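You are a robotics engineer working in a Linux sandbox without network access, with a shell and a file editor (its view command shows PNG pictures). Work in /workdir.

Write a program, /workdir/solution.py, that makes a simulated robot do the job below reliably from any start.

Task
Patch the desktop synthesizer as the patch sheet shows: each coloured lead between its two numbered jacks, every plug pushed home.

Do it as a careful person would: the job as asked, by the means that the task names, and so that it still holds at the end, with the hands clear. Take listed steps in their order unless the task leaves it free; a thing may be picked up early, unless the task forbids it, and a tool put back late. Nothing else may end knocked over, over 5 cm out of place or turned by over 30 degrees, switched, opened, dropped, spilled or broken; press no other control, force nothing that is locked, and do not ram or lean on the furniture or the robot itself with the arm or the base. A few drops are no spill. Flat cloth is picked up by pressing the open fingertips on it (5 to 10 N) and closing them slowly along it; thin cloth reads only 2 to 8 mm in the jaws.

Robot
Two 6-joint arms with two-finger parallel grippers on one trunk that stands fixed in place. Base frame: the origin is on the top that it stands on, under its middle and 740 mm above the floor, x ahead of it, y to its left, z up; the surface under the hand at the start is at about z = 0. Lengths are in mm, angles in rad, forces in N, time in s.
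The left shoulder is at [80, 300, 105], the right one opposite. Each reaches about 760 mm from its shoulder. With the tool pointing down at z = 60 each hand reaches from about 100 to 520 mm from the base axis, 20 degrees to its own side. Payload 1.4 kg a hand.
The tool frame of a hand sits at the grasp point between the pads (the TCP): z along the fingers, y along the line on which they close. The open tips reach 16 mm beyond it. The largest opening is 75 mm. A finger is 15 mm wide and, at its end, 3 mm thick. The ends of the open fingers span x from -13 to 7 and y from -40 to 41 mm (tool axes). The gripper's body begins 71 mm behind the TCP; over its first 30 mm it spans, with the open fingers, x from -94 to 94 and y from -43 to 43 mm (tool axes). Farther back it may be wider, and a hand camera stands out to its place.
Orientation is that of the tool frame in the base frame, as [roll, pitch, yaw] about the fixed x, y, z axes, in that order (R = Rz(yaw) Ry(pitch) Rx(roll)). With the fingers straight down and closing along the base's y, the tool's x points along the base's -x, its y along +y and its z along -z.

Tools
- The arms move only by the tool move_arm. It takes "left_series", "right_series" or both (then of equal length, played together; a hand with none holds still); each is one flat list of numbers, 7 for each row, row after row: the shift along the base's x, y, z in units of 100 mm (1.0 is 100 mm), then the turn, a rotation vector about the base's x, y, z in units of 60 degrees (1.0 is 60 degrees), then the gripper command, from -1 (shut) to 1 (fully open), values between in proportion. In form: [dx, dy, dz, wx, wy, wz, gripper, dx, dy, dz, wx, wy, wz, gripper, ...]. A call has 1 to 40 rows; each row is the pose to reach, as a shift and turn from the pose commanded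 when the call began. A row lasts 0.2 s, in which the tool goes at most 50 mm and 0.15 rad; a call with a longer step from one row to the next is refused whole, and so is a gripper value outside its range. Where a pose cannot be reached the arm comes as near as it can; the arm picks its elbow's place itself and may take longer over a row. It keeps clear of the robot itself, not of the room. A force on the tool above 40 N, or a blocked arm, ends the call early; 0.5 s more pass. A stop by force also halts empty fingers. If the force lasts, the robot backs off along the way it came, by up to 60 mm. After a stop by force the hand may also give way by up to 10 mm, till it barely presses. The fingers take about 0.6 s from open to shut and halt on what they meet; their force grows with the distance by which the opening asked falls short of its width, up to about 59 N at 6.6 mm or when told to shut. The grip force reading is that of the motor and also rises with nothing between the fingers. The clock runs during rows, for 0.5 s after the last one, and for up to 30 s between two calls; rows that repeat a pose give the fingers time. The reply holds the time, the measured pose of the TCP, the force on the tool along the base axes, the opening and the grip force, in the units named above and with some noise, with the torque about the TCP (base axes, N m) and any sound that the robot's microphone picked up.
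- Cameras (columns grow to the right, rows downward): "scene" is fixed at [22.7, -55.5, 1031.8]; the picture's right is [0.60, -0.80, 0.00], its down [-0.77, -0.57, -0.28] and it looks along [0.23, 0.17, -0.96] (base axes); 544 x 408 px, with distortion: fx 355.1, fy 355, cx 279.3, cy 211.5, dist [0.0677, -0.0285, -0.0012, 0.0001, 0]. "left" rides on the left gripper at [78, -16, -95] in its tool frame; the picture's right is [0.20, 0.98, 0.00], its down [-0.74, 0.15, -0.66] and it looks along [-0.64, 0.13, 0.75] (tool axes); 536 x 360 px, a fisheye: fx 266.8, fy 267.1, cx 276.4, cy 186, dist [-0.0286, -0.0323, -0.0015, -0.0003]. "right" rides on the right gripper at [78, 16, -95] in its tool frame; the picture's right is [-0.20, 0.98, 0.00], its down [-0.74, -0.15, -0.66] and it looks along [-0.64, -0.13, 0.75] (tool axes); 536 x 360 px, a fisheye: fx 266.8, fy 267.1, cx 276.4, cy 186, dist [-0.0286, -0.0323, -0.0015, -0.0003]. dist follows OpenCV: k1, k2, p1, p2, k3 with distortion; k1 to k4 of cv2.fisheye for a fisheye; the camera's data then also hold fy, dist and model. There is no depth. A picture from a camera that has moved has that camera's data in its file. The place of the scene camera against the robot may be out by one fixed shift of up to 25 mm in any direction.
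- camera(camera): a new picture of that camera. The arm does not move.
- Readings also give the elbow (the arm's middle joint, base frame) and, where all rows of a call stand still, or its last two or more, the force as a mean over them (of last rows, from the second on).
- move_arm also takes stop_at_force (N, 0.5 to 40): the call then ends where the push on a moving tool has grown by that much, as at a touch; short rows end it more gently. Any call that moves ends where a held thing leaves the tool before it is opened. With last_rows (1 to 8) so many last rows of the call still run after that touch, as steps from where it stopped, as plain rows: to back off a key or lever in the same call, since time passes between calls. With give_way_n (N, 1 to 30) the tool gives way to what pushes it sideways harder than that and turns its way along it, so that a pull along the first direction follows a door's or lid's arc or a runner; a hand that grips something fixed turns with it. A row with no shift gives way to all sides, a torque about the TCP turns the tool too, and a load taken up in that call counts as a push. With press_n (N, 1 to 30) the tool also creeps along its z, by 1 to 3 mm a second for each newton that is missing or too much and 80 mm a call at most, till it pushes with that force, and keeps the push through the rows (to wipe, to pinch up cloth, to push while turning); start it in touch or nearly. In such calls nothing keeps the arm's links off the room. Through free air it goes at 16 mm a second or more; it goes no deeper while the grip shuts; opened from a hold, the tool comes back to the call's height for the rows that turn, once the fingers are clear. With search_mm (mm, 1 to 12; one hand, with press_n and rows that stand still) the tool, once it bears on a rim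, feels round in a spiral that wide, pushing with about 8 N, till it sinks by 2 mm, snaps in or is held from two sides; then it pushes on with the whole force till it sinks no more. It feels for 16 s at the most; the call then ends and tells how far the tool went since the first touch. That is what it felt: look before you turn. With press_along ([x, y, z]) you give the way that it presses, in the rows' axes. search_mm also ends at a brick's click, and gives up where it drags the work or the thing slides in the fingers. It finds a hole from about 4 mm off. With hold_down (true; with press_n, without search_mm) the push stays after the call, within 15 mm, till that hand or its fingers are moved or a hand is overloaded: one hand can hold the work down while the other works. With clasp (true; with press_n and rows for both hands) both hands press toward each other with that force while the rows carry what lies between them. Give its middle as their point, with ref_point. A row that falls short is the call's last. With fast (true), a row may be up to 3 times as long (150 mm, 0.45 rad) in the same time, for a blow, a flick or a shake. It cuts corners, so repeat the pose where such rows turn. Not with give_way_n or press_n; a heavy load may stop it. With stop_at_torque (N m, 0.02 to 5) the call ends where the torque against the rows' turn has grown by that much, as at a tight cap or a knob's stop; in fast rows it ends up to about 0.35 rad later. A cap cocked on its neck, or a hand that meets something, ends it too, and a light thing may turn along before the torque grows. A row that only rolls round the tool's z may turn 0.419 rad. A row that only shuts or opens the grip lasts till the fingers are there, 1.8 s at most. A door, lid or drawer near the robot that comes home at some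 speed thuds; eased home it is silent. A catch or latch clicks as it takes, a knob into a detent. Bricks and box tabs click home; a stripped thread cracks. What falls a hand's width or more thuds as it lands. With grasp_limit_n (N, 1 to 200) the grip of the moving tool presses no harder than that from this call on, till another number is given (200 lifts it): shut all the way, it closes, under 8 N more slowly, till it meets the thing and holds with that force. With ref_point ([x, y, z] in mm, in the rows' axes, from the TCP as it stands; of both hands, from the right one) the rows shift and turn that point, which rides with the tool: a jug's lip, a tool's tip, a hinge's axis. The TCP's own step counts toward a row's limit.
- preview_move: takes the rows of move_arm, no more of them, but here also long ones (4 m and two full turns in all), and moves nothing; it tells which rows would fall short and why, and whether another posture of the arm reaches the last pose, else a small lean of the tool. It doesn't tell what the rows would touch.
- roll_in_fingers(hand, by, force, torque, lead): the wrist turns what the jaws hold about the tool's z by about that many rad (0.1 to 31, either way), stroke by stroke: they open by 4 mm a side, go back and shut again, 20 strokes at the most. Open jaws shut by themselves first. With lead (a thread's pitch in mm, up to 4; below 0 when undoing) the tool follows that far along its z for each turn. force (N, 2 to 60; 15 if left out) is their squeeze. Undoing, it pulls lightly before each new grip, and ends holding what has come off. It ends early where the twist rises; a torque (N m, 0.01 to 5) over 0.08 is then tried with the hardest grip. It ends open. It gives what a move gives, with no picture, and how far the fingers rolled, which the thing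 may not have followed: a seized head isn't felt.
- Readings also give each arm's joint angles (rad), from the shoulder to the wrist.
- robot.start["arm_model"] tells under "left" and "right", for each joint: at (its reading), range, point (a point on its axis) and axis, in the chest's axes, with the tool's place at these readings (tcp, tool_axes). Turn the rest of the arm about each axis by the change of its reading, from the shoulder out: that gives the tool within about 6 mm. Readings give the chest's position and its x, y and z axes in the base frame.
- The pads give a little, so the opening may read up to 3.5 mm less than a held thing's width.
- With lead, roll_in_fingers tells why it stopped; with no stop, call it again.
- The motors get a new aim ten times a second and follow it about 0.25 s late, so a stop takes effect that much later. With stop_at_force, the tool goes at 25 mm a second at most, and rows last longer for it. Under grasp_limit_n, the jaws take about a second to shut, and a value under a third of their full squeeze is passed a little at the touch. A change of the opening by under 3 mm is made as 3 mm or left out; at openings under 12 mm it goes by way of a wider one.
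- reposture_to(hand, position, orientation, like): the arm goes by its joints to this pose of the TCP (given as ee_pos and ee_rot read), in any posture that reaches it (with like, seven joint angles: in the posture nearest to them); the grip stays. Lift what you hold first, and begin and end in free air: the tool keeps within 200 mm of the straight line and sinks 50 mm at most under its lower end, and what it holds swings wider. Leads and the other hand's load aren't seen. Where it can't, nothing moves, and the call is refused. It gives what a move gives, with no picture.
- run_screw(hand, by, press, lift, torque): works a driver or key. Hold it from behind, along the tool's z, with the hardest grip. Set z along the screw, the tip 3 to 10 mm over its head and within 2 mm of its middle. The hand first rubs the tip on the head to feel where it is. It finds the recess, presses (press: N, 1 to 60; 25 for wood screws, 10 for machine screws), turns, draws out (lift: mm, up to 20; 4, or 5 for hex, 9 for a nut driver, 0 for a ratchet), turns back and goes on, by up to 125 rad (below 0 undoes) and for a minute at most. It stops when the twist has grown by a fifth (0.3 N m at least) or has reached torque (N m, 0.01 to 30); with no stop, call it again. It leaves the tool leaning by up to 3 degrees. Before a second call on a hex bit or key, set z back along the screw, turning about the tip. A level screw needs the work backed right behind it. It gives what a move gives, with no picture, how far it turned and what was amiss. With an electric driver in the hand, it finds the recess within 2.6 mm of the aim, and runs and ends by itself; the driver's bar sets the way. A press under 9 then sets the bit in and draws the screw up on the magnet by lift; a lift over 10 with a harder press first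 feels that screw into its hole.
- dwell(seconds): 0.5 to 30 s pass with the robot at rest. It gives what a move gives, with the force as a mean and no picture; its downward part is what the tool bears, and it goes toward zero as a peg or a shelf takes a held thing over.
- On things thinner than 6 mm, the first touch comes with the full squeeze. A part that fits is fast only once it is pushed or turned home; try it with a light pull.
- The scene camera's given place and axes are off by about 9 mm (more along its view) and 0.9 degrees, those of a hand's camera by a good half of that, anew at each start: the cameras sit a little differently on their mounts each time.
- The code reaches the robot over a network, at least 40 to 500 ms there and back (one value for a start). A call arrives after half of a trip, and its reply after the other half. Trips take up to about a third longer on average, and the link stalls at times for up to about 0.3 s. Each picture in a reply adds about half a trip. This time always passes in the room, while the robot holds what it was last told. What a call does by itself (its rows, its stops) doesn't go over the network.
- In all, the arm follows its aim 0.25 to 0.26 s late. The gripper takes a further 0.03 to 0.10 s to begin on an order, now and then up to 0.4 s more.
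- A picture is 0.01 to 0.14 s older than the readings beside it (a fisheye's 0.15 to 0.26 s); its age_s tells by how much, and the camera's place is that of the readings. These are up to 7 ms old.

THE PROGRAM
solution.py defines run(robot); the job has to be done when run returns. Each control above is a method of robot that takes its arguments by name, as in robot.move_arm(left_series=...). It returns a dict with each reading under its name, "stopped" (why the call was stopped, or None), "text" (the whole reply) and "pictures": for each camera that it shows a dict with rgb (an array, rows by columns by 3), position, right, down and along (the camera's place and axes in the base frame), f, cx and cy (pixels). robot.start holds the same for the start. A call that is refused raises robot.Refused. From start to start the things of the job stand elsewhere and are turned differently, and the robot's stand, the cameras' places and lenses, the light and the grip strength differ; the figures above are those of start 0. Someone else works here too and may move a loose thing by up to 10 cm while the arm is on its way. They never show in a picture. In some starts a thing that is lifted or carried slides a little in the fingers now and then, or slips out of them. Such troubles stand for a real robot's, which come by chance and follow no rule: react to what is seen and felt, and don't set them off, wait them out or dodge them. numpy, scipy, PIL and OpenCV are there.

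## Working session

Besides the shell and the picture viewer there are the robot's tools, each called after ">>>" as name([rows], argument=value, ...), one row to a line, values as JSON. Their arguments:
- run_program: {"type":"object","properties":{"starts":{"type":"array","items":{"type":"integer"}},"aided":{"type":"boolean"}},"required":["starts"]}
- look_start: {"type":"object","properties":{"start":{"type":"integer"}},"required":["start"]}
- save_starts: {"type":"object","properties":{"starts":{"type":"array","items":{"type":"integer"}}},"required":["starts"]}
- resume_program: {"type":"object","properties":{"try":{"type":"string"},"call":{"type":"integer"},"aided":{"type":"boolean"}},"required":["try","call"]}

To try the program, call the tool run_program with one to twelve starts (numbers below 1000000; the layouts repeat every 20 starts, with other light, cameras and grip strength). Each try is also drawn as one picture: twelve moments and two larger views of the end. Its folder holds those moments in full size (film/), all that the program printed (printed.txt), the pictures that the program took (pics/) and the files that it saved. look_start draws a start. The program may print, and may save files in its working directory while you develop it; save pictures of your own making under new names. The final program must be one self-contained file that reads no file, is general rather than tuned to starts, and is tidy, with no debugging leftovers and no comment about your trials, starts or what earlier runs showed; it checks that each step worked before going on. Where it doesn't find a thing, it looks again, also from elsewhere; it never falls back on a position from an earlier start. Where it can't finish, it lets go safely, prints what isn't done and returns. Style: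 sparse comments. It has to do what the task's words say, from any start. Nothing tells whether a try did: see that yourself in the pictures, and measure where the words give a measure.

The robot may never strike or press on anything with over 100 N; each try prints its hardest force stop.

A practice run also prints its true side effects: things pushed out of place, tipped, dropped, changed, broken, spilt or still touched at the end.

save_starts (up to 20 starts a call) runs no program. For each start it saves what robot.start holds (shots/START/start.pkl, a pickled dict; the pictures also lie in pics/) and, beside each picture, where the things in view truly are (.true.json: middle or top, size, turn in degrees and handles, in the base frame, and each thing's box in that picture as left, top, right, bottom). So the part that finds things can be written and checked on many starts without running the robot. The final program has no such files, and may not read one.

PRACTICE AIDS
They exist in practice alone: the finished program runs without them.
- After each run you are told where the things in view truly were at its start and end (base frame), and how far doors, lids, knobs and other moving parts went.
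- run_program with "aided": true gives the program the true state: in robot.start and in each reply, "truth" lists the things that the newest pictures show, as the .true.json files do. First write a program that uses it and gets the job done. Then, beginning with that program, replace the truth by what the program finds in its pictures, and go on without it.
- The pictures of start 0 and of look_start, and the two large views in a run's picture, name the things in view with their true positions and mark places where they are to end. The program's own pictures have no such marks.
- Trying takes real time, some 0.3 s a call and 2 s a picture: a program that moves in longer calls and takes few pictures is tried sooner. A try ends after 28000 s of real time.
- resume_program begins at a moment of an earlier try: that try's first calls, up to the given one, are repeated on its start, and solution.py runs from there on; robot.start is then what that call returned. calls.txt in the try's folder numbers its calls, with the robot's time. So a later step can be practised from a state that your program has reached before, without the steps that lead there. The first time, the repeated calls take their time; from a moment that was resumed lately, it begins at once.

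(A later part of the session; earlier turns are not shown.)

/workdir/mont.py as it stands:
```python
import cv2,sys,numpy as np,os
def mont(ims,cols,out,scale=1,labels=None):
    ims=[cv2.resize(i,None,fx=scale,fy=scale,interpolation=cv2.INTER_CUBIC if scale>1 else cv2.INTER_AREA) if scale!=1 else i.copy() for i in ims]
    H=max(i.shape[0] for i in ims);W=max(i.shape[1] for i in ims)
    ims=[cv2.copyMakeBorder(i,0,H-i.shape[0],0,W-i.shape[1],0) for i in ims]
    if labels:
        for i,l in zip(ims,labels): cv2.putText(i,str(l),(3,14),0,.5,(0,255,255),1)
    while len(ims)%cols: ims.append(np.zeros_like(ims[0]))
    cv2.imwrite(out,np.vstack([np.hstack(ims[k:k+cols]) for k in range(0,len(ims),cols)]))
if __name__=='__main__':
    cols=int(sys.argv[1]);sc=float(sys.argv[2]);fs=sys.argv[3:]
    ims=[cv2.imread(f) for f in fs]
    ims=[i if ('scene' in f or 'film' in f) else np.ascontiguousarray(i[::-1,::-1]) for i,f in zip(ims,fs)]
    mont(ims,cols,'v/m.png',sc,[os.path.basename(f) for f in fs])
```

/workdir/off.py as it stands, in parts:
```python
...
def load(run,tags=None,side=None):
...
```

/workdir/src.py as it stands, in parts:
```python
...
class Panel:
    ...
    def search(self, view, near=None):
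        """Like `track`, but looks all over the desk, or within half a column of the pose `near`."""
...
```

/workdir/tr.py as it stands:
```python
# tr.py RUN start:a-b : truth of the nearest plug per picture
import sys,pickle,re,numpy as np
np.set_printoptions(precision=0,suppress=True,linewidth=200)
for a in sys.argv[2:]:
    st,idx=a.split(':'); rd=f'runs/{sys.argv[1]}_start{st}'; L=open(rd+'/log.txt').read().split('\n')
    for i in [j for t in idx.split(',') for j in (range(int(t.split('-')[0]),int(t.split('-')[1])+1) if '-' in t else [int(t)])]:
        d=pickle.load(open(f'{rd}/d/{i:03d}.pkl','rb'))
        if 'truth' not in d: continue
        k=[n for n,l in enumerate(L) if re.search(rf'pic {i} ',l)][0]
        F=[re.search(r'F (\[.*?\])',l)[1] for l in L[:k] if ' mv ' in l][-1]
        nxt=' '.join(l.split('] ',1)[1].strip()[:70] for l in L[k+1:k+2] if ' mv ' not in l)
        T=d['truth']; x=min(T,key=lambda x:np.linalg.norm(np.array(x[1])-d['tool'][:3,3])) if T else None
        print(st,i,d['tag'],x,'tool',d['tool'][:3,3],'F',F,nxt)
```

View /workdir/v/m.png

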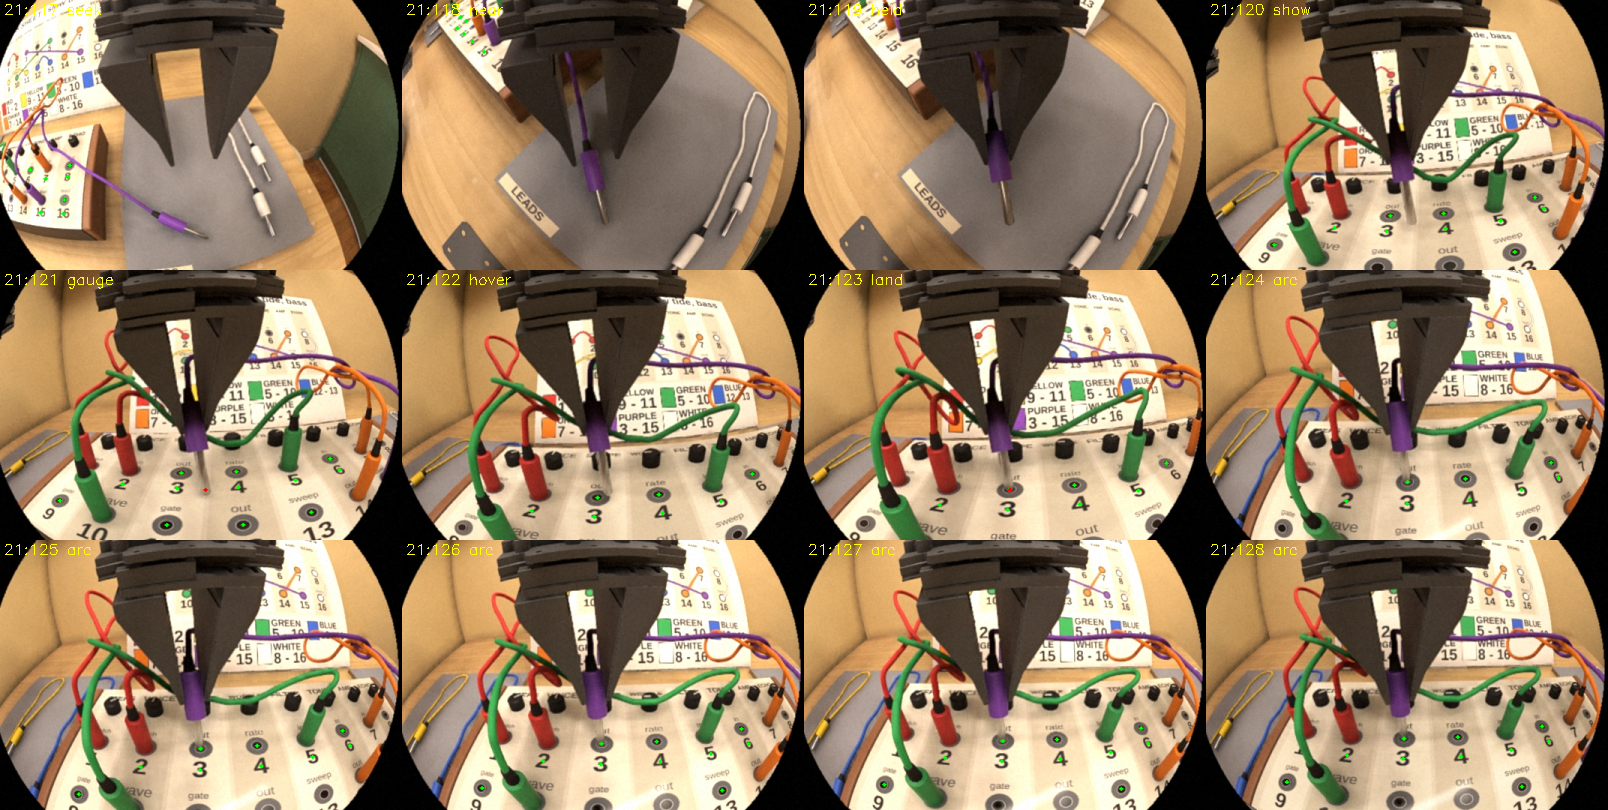

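```bash
cd /workdir && python pk.py 019 4 0.75 21:146-153,160-163
```

```text
(no output)
```

View /workdir/v/m.png

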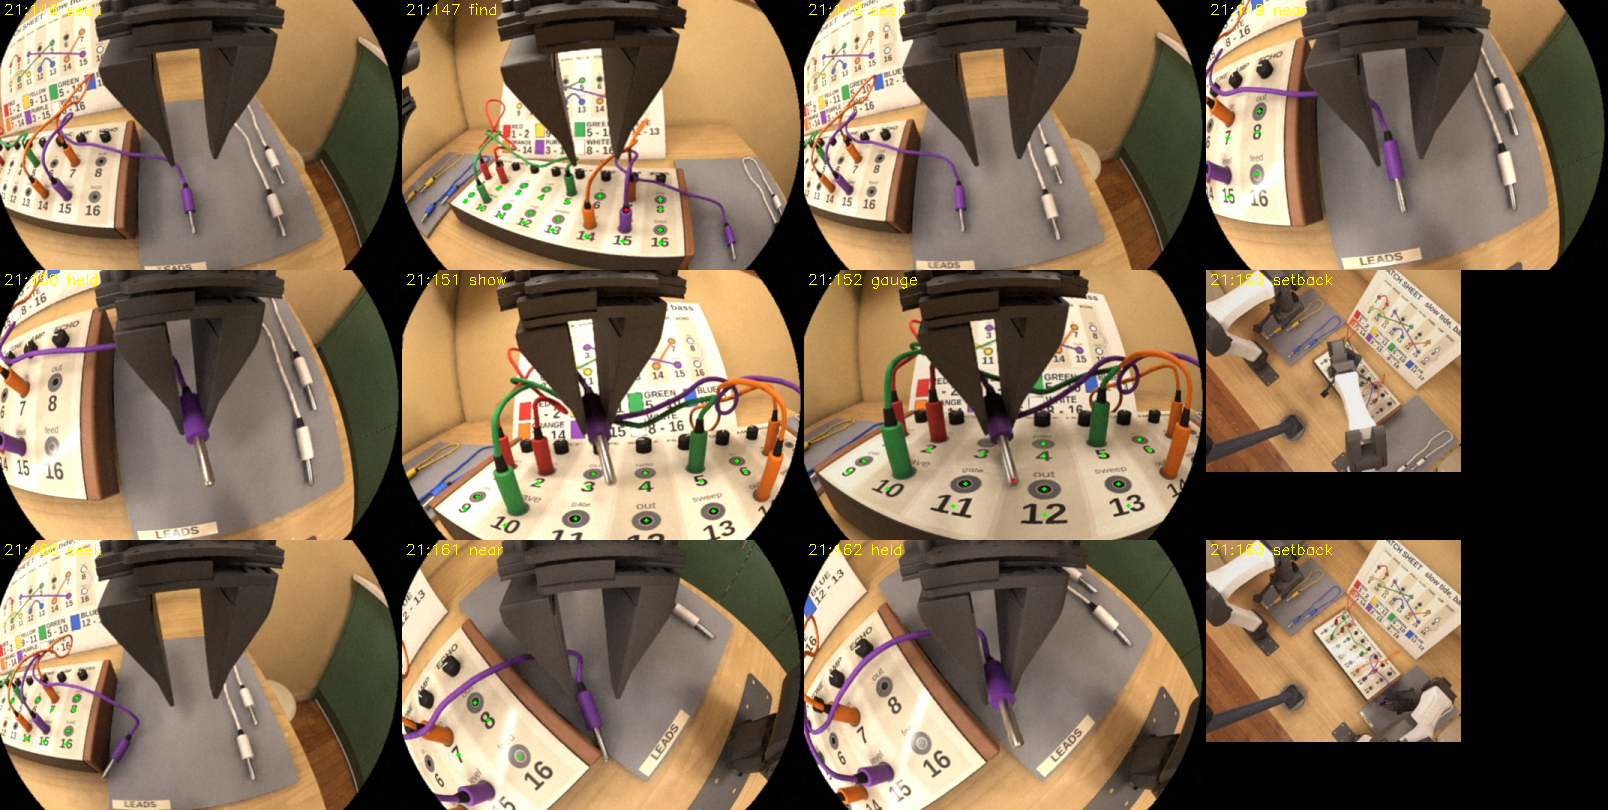

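```bash
cd /workdir && python tr.py 019 28:84-105 21:68-82 | cut -c1-190 | sed 's/track.*//'; python pk.py 019 4 0.75 28:84-99
```

```text
28 84 seek ('green', [216.0, 287.0, 16.0], 82, 33.0) tool [209. 306. 148.] F [-0.3 -1.8  1.2] 
28 85 near ('green', [216.0, 287.0, 16.0], 82, 33.0) tool [208. 277.  68.] F [-0.2  0.3  1.8] near [207.  283.2  16.2] -50 9 0.98
28 86 held ('green', [214.0, 287.0, 56.0], 82, 34.0) tool [208. 281.  69.] F [ 0.2 -0.1 -1.9] held slant 62.98 side 1.59 reach 17.52 grip [-0.4 -1.3  9.9] trust 0.9
28 87 show ('green', [288.0, -5.0, 92.0], 30, 44.0) tool [278.   0. 111.] F [ 0.9 -3.7  1.4] held slant 62.24 side 0.52 reach 17.51 grip [-0.4 -0.6  9.9] trust 1.0
28 88 gauge ('green', [287.0, -4.0, 81.0], 32, 44.0) tool [277.   0.  98.] F [-3.2  4.7  4.5] 
28 89 hover ('green', [311.0, -22.0, 85.0], 30, 44.0) tool [302. -17. 104.] F [-0.7 -0.6  1.9] 
28 90 land ('green', [313.0, -24.0, 78.0], 31, 43.0) tool [301. -20.  95.] F [-1.4  0.7  5.3] 
28 91 arc ('green', [308.0, -22.0, 79.0], 21, 48.0) tool [293. -16.  98.] F [-0.9  2.8 -1.6] 
28 92 arc ('green', [303.0, -21.0, 80.0], 11, 56.0) tool [281. -13.  99.] F [3.6 0.3 3.6] 
28 93 arc ('green', [299.0, -18.0, 77.0], 4, 57.0) tool [272.  -7.  97.] F [-0.5  2.1  0.9] 
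28 95 seek ('green', [249.0, 280.0, 15.0], 90, -94.0) tool [204. 304. 150.] F [ 2.3 -1.4  1.4] 
28 96 near ('green', [249.0, 280.0, 15.0], 90, -94.0) tool [251. 281.  59.] F [-1.8  1.1  0.6] near [243.6 281.7  14.4] -4 2 1.00
28 97 held ('green', [247.0, 278.0, 62.0], 112, -95.0) tool [249. 280.  64.] F [-2.4  1.  -2.3] held slant 64.67 side 1.09 reach 19.40 grip [0.  0.5 8.9] trust 0.89
28 98 show ('green', [280.0, -6.0, 98.0], 51, -104.0) tool [278.  -4. 114.] F [ 2.2 -3.7  0.8] held slant 65.44 side 1.00 reach 19.07 grip [0.7 0.4 7.3] trust 0.87
28 99 gauge ('green', [279.0, -4.0, 72.0], 55, -104.0) tool [278.  -2.  86.] F [-2.9  3.5  3.9] 
28 101 seek ('green', [244.0, 274.0, 15.0], 90, -100.0) tool [204. 306. 152.] F [ 1.9 -2.1  1.4] 
28 102 near ('green', [244.0, 274.0, 15.0], 90, -100.0) tool [253. 273.  59.] F [-3.1  2.2 -0.1] near [238.4 274.4  15.4] -10 1 1.00
28 103 held ('green', [243.0, 271.0, 61.0], 110, -67.0) tool [248. 272.  65.] F [-0.2 -0.4 -2.7] held slant 63.85 side 0.75 reach 22.73 grip [-0.5  0.5 10. ] trust 0.8
28 104 show ('green', [282.0, -7.0, 98.0], 50, -157.0) tool [280.  -4. 117.] F [ 2.8 -4.1  2. ] held slant 63.95 side 0.72 reach 22.14 grip [0.1 0.4 8.7] trust 0.91
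28 105 gauge ('green', [282.0, -6.0, 72.0], 55, -151.0) tool [281.  -5.  89.] F [-1.1  1.2  4.5] 
21 68 seek ('green', [207.0, 295.0, 16.0], 82, 36.0) tool [203. 302. 151.] F [ 0.5 -0.8  2.5] 
21 69 near ('green', [207.0, 295.0, 16.0], 82, 36.0) tool [201. 284.  61.] F [0.2 0.3 1.6] near [193.  288.   17.6] -47 4 1.00
21 70 held ('green', [206.0, 291.0, 54.0], 82, 38.0) tool [197. 281.  66.] F [ 0.   0.2 -2.4] held slant 72.03 side -2.68 reach 19.44 grip [0.1 0.6 8.2] trust 0.97
21 71 show ('green', [281.0, 1.0, 98.0], 22, 53.0) tool [266.   2. 117.] F [ 1.8 -3.6  2.2] held slant 72.54 side -0.96 reach 19.15 grip [-0.1 -0.1  8.8] trust 1.
21 72 gauge ('green', [282.0, 0.0, 83.0], 24, 53.0) tool [268.   1. 101.] F [-2.7  4.5  6.5] 
21 73 hover ('green', [311.0, -22.0, 87.0], 28, 54.0) tool [299. -20. 106.] F [ 0.3 -1.7  2.1] 
21 74 land ('green', [312.0, -24.0, 78.0], 29, 55.0) tool [297. -24.  95.] F [-1.4  2.   4. ] 
21 75 arc ('green', [309.0, -22.0, 79.0], 22, 49.0) tool [291. -21. 100.] F [ 0.4  3.4 -1.7] 
21 76 arc ('green', [305.0, -21.0, 80.0], 15, 63.0) tool [282. -18. 100.] F [ 4.4 -3.6  4.8] 
21 77 arc ('green', [304.0, -21.0, 80.0], 14, 63.0) tool [281. -19. 100.] F [0.8 3.2 0.6] 
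21 78 arc ('green', [304.0, -21.0, 80.0], 13, 64.0) tool [280. -18. 100.] F [ 5.  -3.5  5.8] 
21 79 arc ('green', [304.0, -21.0, 80.0], 12, 64.0) tool [280. -18.  99.] F [ 3.6 -2.6  4.9] 
21 80 arc ('green', [303.0, -21.0, 80.0], 12, 64.0) tool [280. -18.  99.] F [ 2.8 -0.3  4.4] 
21 81 arc ('green', [303.0, -21.0, 80.0], 12, 64.0) tool [279. -18.  99.] F [0.  2.5 0.7] 
21 82 arc ('green', [303.0, -21.0, 79.0], 12, 64.0) tool [283. -17.  98.] F [0.1 0.7 4.2] 
```

View /workdir/v/m.png

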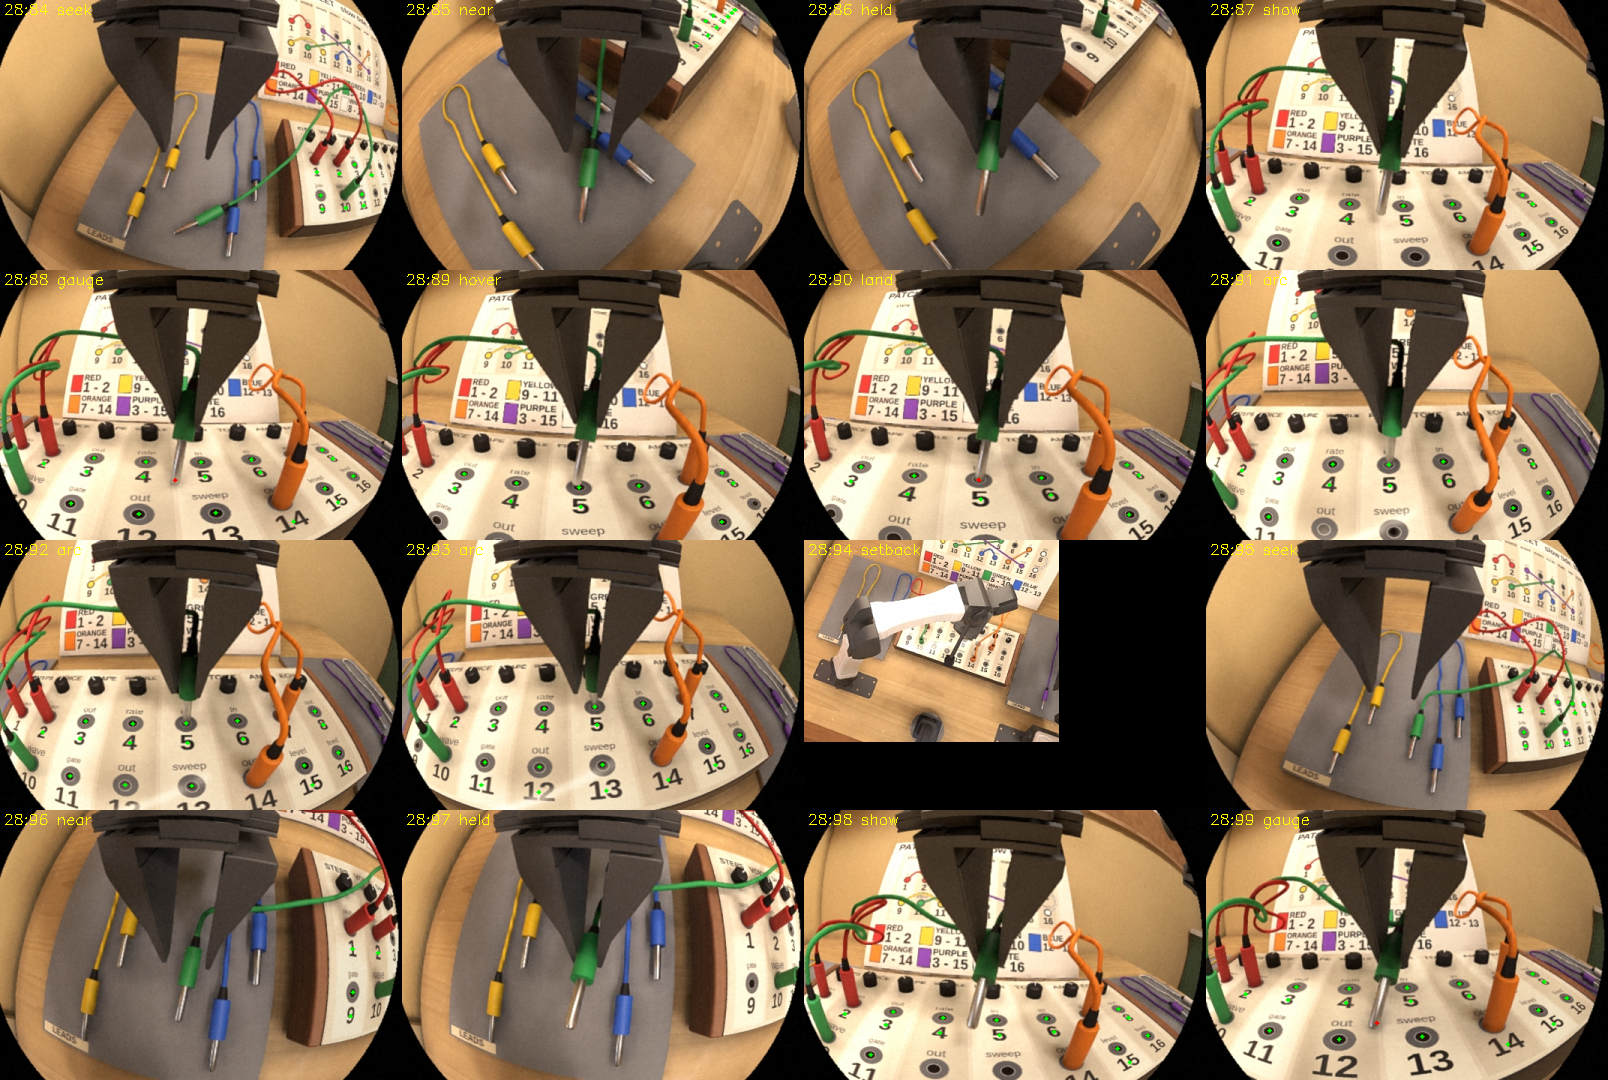

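```bash
cd /workdir && cat > mvd.py <<'EOF'
# when did the synth move (by a seated red plug)
import sys,pickle,glob,re,numpy as np
for rd in sorted(glob.glob(f'runs/{sys.argv[1]}_start*'),key=lambda r:int(r.split('start')[1])):
    L=open(rd+'/log.txt').read(); ctx={}; cur=''
    for l in L.split('\n'):
        if m:=re.search(r'PICK (\S+) (\d+)',l): cur=m[1][:3]+m[2]
        if 'SETBACK' in l: cur+='!'
        if m:=re.search(r'pic (\d+) ',l): ctx[int(m[1])]=cur
    last=None; out=''
    for f in sorted(glob.glob(rd+'/d/*.pkl')):
        d=pickle.load(open(f,'rb')); T=[np.array(x[1][:2]) for x in d.get('truth',[]) if x[0]=='red' and x[1][2] in(56,57) and x[2]==0]
        if len(T)<2: continue
        p=sum(T)/2; n=int(f[-7:-4])
        if last is not None and np.linalg.norm(p-last[0])>3: out+=f' [{last[1]}{last[2]}>{n}{d["tag"]} {ctx[n]} {(p-last[0]).astype(int)}]'
        last=(p,n,d['tag'])
    print(rd.split('start')[1],out)
EOF
python mvd.py 019
```

```text
21  [95arc>97seek gre5! [ 2 11]] [144arc>146seek pur3! [ 27 -47]]
22 
23 
24 
25  [82arc>95seek pur3! [ 43 -71]]
26  [73seek>102seek gre5! [ 7 27]]
27 
28 
29 
30 
31 
32 
```

```bash
cd /workdir && cat > mvd.py <<'EOF'
# when did the synth move (by each arm's idea of the panel)
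import sys,pickle,glob,re,numpy as np
for rd in sorted(glob.glob(f'runs/{sys.argv[1]}_start*'),key=lambda r:int(r.split('start')[1])):
    L=open(rd+'/log.txt').read(); ctx={}; cur=''
    for l in L.split('\n'):
        if m:=re.search(r'PICK (\S+) (\d+)',l): cur=m[1][:3]+m[2]
        if 'SETBACK' in l: cur+='!'
        if m:=re.search(r'pic (\d+) ',l): ctx[int(m[1])]=cur
    last={}; out=''
    for f in sorted(glob.glob(rd+'/d/*.pkl')):
        d=pickle.load(open(f,'rb')); n=int(f[-7:-4])
        if d.get('panel') is None or not ctx[n]: continue
        p=np.r_[d['panel'][:2,3],np.degrees(np.arctan2(d['panel'][1,0],d['panel'][0,0]))]; s=d['side']
        if s in last and np.linalg.norm((p-last[s])[:2])>12: out+=f' [{n}{s[0]} {ctx[n]} {(p-last[s]).astype(int)}]'
        last[s]=p
    print(rd.split('start')[1],out)
EOF
python mvd.py 019; awk '/pic 145 /{f=1} f&&n++<22' runs/019_start21/log.txt | cut -c1-200 | head -5; grep -n -A14 'SETBACK purple 3 the plug would' runs/019_start25/log.txt | cut -c1-170
```

```text
21  [108r pur15 [ 2 12  1]] [148r pur3! [ 17 -44  -4]]
22  [163l gre5! [19 40  2]]
23 
24 
25  [97r pur3! [ 27 -66  -7]] [137l whi16 [ 26 -64  -8]]
26  [104l gre5! [12 26  1]]
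27 
28 
29 
30 
31 
32 
[717.7]    pic 145 s setback
[717.7]    truth [('red', [300.0, 118.0, 56.0], 0), ('red', [300.0, 160.0, 56.0], 0), ('yel', [209.0, 369.0, 15.0], 90), ('yel', [285.0, 341.0, 15.0], 90), ('gre', [301.0, -8.0, 56.0], 0), ('gre', [24
[720.1]    mv r [295.1  82.4 103.4] lag [-0.1 -7.8 -3.1  0.3 -0.2 -0.2] F [  0.9   0.1 -22.6] w 12.90
[725.4]    mv r [ 203.3 -274.9   80.8] lag [-0.1  0.2  0.5 -0.2 -0.4 -0.1] F [0.1 1.7 1.7] w 12.90
[726.9]    mv r [ 203.6 -274.5   80.6] lag [-0.1  0.2  0.5 -0.1 -0.2 -0.1] F [0.5 1.6 0.3] w 13.70
648:[423.4] SETBACK purple 3 the plug would not go in
649-[423.4]    pic 94 s setback
650-[423.4]    truth [('red', [347.0, 107.0, 56.0], 0), ('red', [347.0, 149.0, 56.0], 1), ('yel', [260.0, 366.0, 15.0], 90), ('yel', [335.0, 341.0, 15.0], 90), ('gre', [2
651-[425.4]    mv r [346.6  69.6 104.3] lag [-0.  -7.4 -3.6  0.1 -0.1 -0.1] F [  3.9   3.9 -18.9] w 12.60
652-[430.7]    mv r [ 254.5 -286.4   81.6] lag [-0.3  0.8  0.3 -0.3 -0.3 -0.5] F [0.2 1.4 1.5] w 12.60
653-[432.0]    mv r [ 254.3 -286.3   80.2] lag [-0.2  0.4  0.3 -0.3 -0.  -0.4] F [-1.1  0.   0.4] w 13.40
654-[434.3]    mv r [ 272.1 -268.    46.5] lag [-0.   2.9  1.9 -3.2  0.8  0.5] F [-1.3  0.6 14.7] w 13.60
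655-[435.5]    mv r [ 275.7 -271.7   46.9] lag [ 0.1  2.7  2.1 -2.8 -0.7  0.4] F [-0.6 -0.3 14.1] w 25.40
656-[437.7]    mv r [ 275.9 -271.   151. ] lag [-0.  -0.7 -0.4  0.1  0.4  0.4] F [-0.1 -0.2 -2.7] w 25.60
657-[440.4]    mv r [ 269.  -293.3  154. ] lag [-0.4 -0.7  0.8 -0.7 -0.4  0.3] F [2.3 0.5 1.6] w 25.60
658-[440.4]    pic 95 r seek
659-[442.1]    mv r [ 269.3 -293.1  169.9] lag [-0.3  0.7 -0.7  0.4 -0.1  0. ] F [-3.1  1.1 -2.1] w 25.60
660-[444.5]    mv r [ 215.5 -112.5  185.4] lag [ 0.2 -0.1 -0.1 -0.1  0.4  0.6] F [1.1 1.2 2.3] w 25.60
661-[444.5]    pic 96 r find
662-[444.5]    track 24 24 [ 3.5  3.2 -1.8] [-0.1  0.5  0.1] 0.05 agree 6
```

```bash
cd /workdir && python pk.py 019 5 0.6 30:97-109 24:89-96 25:188-191
```

```text
(no output)
```

View /workdir/v/m.png

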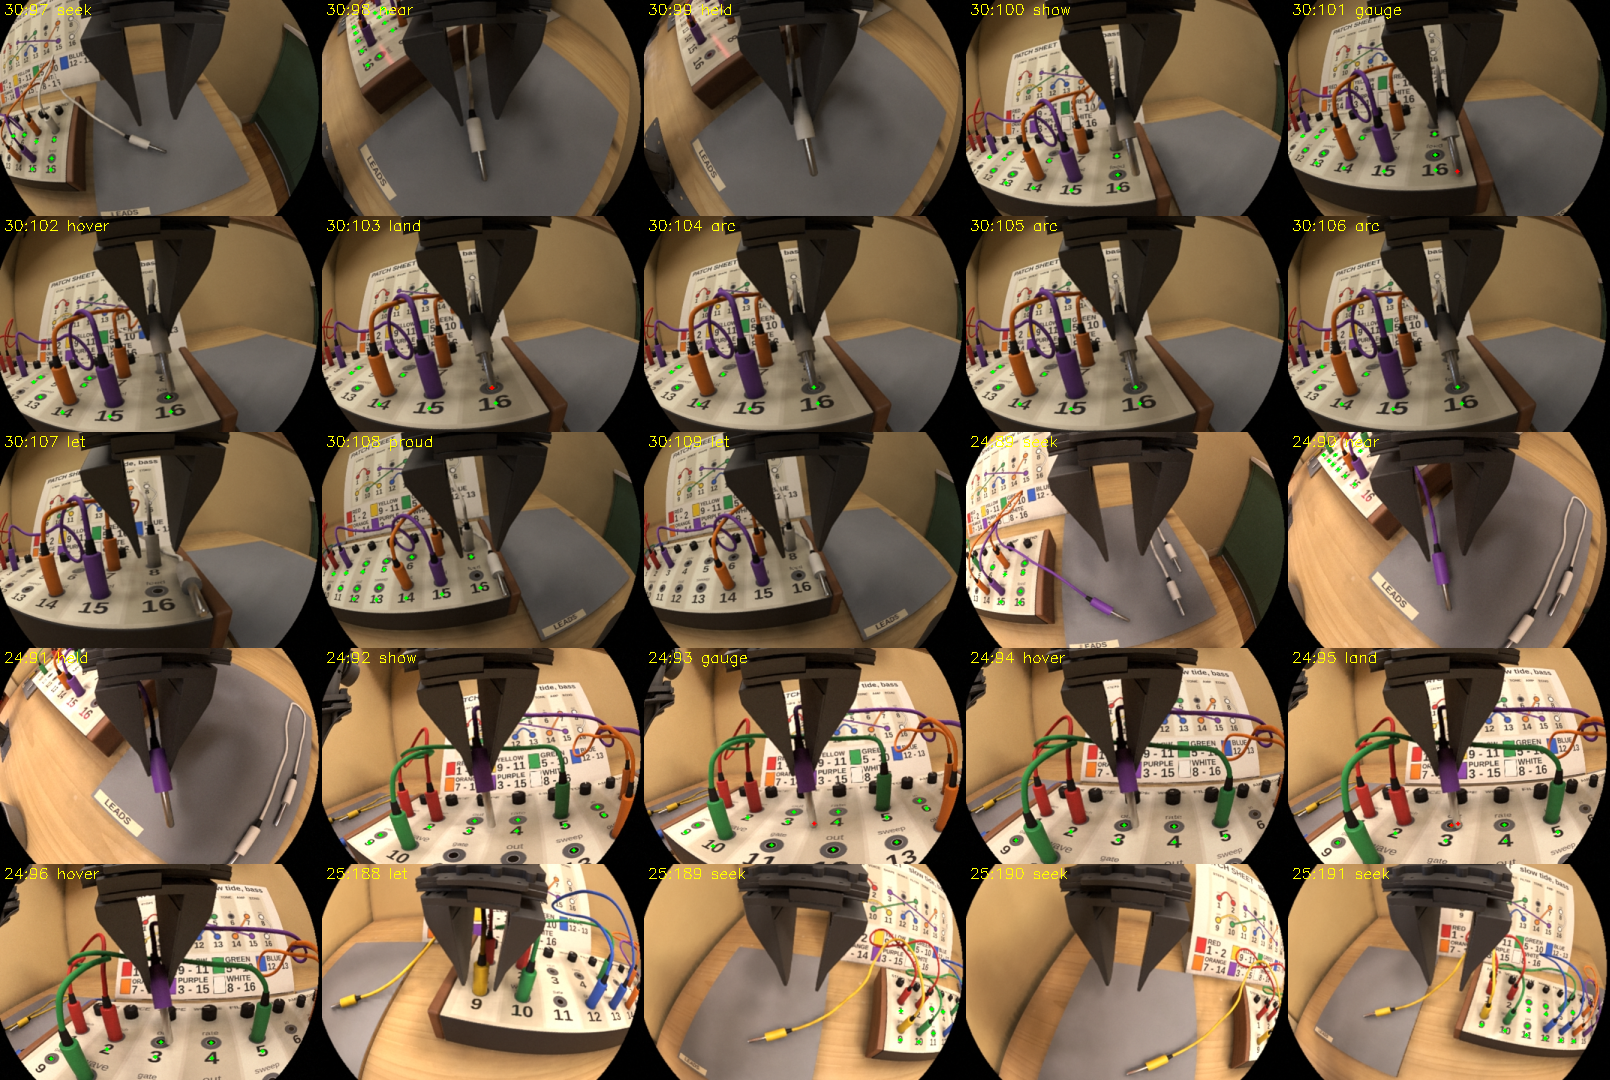

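```bash
cd /workdir && seg(){ awk "/pic $2 /{f=1} /pic $3 /{f=0} f" runs/019_start$1/log.txt | grep -v track | cut -c1-${4:-210}; echo; }; seg 30 103 105 330; seg 24 94 97 170; seg 25 189 192; seg 22 93 95 260; grep -h -o -E 'w [0-9.]+ .+' runs/019_*/log.txt | sed -E 's/^w [0-9.]+ //; s/[0-9]+(\.[0-9]+)?/N/g' | cut -c1-170 | sort | uniq -c | sort -rn | head -20
```

```text
[520.3]    pic 103 r land
[520.3] landed white 16 [ 1.9  0.1 -1.5] across [-0.1  0.2 -0.2] 0.86
[521.9]    mv r [ 273.1 -242.1   97.8] lag [ 0.  -0.4  0.1  0.6 -0.3 -0.1] F [0.  0.  3.1] w 13.70
[522.8]    mv r [ 273.1 -242.1   97.8] lag [ -3.8  20.5 -18.5  26.5  -6.7  -1.4] F [-1.   1.3  3.7] w 13.70 right hand out of reach, approached as far as the arm can: row 1 (row 1: the arm would meet the robot's body; short by 23.0 mm and 0.122 rad)
[522.8]    pic 104 r arc
[522.8]    standing 9.50 0.68
[522.8]    arc [29.7 -0.7 36.9] proud 9.50 lead -1.00
[524.9]    mv r [ 272.7 -242.2   97.4] lag [ 0.   0.1 -0.1  0.   0.   0. ] F [-0.4  1.3  4.7] w 12.90
[525.7]    mv r [ 272.7 -242.2   97.4] lag [ 3.6 -7.8  6.1 10.   2.   3. ] F [0.2 1.1 3.9] w 12.90 right hand out of reach, approached as far as the arm can: row 1 (row 1: the arm would meet the robot's body; short by 26.0 mm and 0.035 rad)
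[526.9]    mv r [ 272.7 -242.4   97. ] lag [ 0.2 -0.2  0.  -0.1  0.4  0.2] F [-1.1  3.1  3.9] w 12.90
[528.2]    mv r [ 273.5 -242.1   96.5] lag [ 0.1 -0.4  0.   0.1  0.2 -0. ] F [-0.4 -0.1  2.5] w 13.70

[484.9]    pic 94 r hover
[484.9]    held slant 65.62 side -0.22 reach 21.74 grip [ 1.6 -0.3  5.5] trust 1.00
[486.9]    mv r [371.1 161.5 101.5] lag [-0.1  0.2 -0.7 -2.3 -1.  -0.1] F [-3.4 -4.6 -0.1] w 12.50
[487.8]    mv r [372.2 163.6 101.8] lag [-0.1  0.2 -0.5 -3.3 -1.2 -0.2] F [-0.1  0.3  1.4] w 12.50
[488.7]    mv r [373.1 165.2  99.6] lag [-0.1  0.4 -1.4 -3.4 -1.4 -0.2] F [3.1 7.5 4.6] w 12.50
[489.6]    mv r [372.7 166.3  99.3] lag [-0.1  0.2 -0.5 -4.3 -1.5 -0.1] F [1.8 4.3 5. ] w 12.50
[490.5]    mv r [373.2 165.9  98.7] lag [-0.   0.5 -1.1 -4.6 -1.  -0.1] F [-1.3 -0.2  2.3] w 12.50
[491.4]    mv r [373.3 166.9  99.5] lag [-0.1  0.4 -0.5 -5.  -1.6 -0.3] F [1.  1.4 3.8] w 12.50
[492.4]    mv r [373.3 166.8  99.5] lag [-0.1  0.2 -0.4 -5.  -1.6 -0.1] F [0.  3.5 4.4] w 12.50
[492.4]    miss [2.2 4.5] 6 [-4.  -0.9]
[494.1]    mv r [373.5 166.3  98.7] lag [-0.1  2.2 -1.4 -2.9 -1.3 -0.1] F [-1.9 -1.9  4.6] w 12.50
[494.1]    touch [-1.4 -5.1  1.8] [-1.9 -1.9  4.6]
[497.2]    mv r [371.4 166.5  97.8] lag [ 0.3  3.2 -0.8  1.9 -3.  -0. ] F [-3.4 -9.1  2.8] w 12.50
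[497.2]    pic 95 r land
[497.2] landed purple 3 [-0.4 -5.5  2.3] across [ 1.7 -5.   0.7] 5.61
[497.2]    touched slant 62.90 reach 21.94
[499.7]    mv r [369.5 164.2 103. ] lag [ 0.2  0.1 -1.  -1.2 -1.2  0.1] F [-1.6 -2.3 -1.1] w 12.50
[499.7]    pic 96 r hover
[499.7]    held slant 61.65 side -0.62 reach 21.43 grip [ 2.3 -0.1  4.9] trust 0.89
[501.6]    mv r [369.9 165.5 102.1] lag [-0.1  0.1 -0.5 -2.3 -1.  -0.1] F [-3.6 -5.6 -1.9] w 12.50
[502.5]    mv r [371.2 165.7 101.4] lag [ 0.1  0.2 -0.6 -3.4 -1.2 -0.2] F [ -5.6 -10.7  -3.4] w 12.50
[503.4]    mv r [372.6 166.7  98.7] lag [ 0.1  0.2 -1.1 -3.9 -1.6 -0.2] F [-3.6 -5.9 -0.3] w 12.50
[504.4]    mv r [374.  167.3  99.3] lag [ 0.1  0.6 -1.  -4.3 -1.9 -0.1] F [3.  7.8 5.8] w 12.50
[505.4]    mv r [373.5 167.7  98.2] lag [ 0.1  0.3 -0.7 -5.1 -2.1 -0.1] F [-4.  -7.4  1.6] w 12.50
[506.3]    mv r [372.6 168.2  98.5] lag [-0.1  0.4 -0.5 -5.3 -2.4 -0.1] F [-0.2 -1.   1.5] w 12.50
[507.2]    mv r [372.8 168.5  99.1] lag [-0.1  0.2 -0.3 -5.4 -2.6 -0.2] F [-2.1 -2.3  1.3] w 12.50
[507.2]    miss [2.2 6.6] 6 [-4.  -1.8]
[508.9]    mv r [372.6 168.1  97.9] lag [-0.1  2.5 -1.9 -2.6 -2.  -0.1] F [-1.   0.2  6.4] w 12.50
[508.9]    touch [-1.4 -3.7  2.1] [-1.   0.2  6.4]
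[512.0]    mv r [371.2 168.3  98.2] lag [ 0.4  2.5  0.8  0.8 -3.8  0. ] F [-3.1 -7.7  4.3] w 12.50

[941.8]    pic 189 l seek
[941.8]    plug yellow [-24.4 144.6  12.6] -54 7 0.75 taken
[941.8]    plug yellow [ 32.1 101.1  11.1] -48 5 0.47 taken
[944.4]    mv l [346.9 334.4 146.7] lag [-0.1  0.7 -0.6  0.4 -0.1  0.1] F [-3.1 -1.2 -1.9] w 26.00
[944.4]    pic 190 l seek
[947.4]    mv l [277.7 143.7 187.3] lag [ 0.2 -0.8 -0.4  0.   0.1  0.1] F [ 1.5  1.1 -0.2] w 26.00
[947.4]    pic 191 l seek
[947.4]    plug yellow [-27.2 147.7  12.4] -14 -11 0.76 taken
[950.5]    mv l [274.8  28.9 183.7] lag [ 0.5  0.6 -0.6 -0.3  0.7  0.5] F [-2.3  3.6 -3.3] w 26.00

[494.9]    pic 93 r let
[497.4]    mv r [244.4 128.1 177.6] lag [ 0.  -0.9 -0.3  0.2  0.4  0.1] F [1.1 0.7 0. ] w 25.90 stops so far: 4, the hardest at 40 N
[497.4] IN purple 3 False
[498.4]    mv r [244.4 127.9 178.1] lag [ 0.   0.   0.1 -0.1  0.   0. ] F [0.5 1.9 1.6] w 25.90 stops so far: 4, the hardest at 40 N
[498.4] SETBACK purple 3 out of reach
[498.4]    pic 94 s setback
[498.4]    truth [('red', [297.0, 207.0, 56.0], 0), ('red', [297.0, 249.0, 57.0], 0), ('yel', [202.0, 466.0, 15.0], 90), ('yel', [279.0, 441.0, 15.0], 90), ('gre', [204.0, 408.0, 15.0], 90), ('gre', [280.0, 383.0, 15.0], 90), ('blu', [205.0, 350.0, 15.0], 90),
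[499.9]    mv r [244.3 127.7 177.5] lag [ 0.   0.   0.  -0.1  0.   0. ] F [0.8 1.  1.2] w 25.90 stops so far: 4, the hardest at 40 N
[499.9] SETBACK purple 3 out of reach

    797 stops so far: N, the hardest at N N
     73 heard: snap
     12 heard: snap stops so far: N, the hardest at N N
      9 right hand out of reach, approached as far as the arm can: row N (row N: the arm would meet the robot's body; short by N mm and N rad)
      4 stops so far: N, the hardest at N N stopped in row N (right hand): the force on the tool passed its limit at N N (the readings are from after the stop); the commanded pos
      3 stops so far: N, the hardest at N N stopped in row N (right hand): the arm was blocked; the commanded pose is now the measured one
      3 stops so far: N, the hardest at N N stopped in row N (left hand): the held thing left the tool; the commanded pose is now the measured one
      2 right hand out of reach, approached as far as the arm can: row N (row N: the arm would meet the robot's body; short by N mm and N rad) stops so far: N, the hardest at N N
      2 N
      1 stops so far: N, the hardest at N N stopped in row N (right hand): the held thing left the tool; the commanded pose is now the measured one
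      1 stops so far: N, the hardest at N N stopped in row N (left hand): the force on the tool passed its limit at N N (the readings are from after the stop); the commanded pose
      1 stopped in row N (left hand): the held thing left the tool; the commanded pose is now the measured one
      1 left hand out of reach, approached as far as the arm can: row N (row N: the arm can't take that pose from this posture; short by N mm and N rad)
      1 its plug was not found
      1 heard: snap stops so far: N, the hardest at N N stopped in row N (left hand): the force on the tool passed its limit at N N (the readings are from after the stop); the co
      1 [-N N -N] -N N
      1 [ N  N -N] across [-N  N -N] N
      1 True
```

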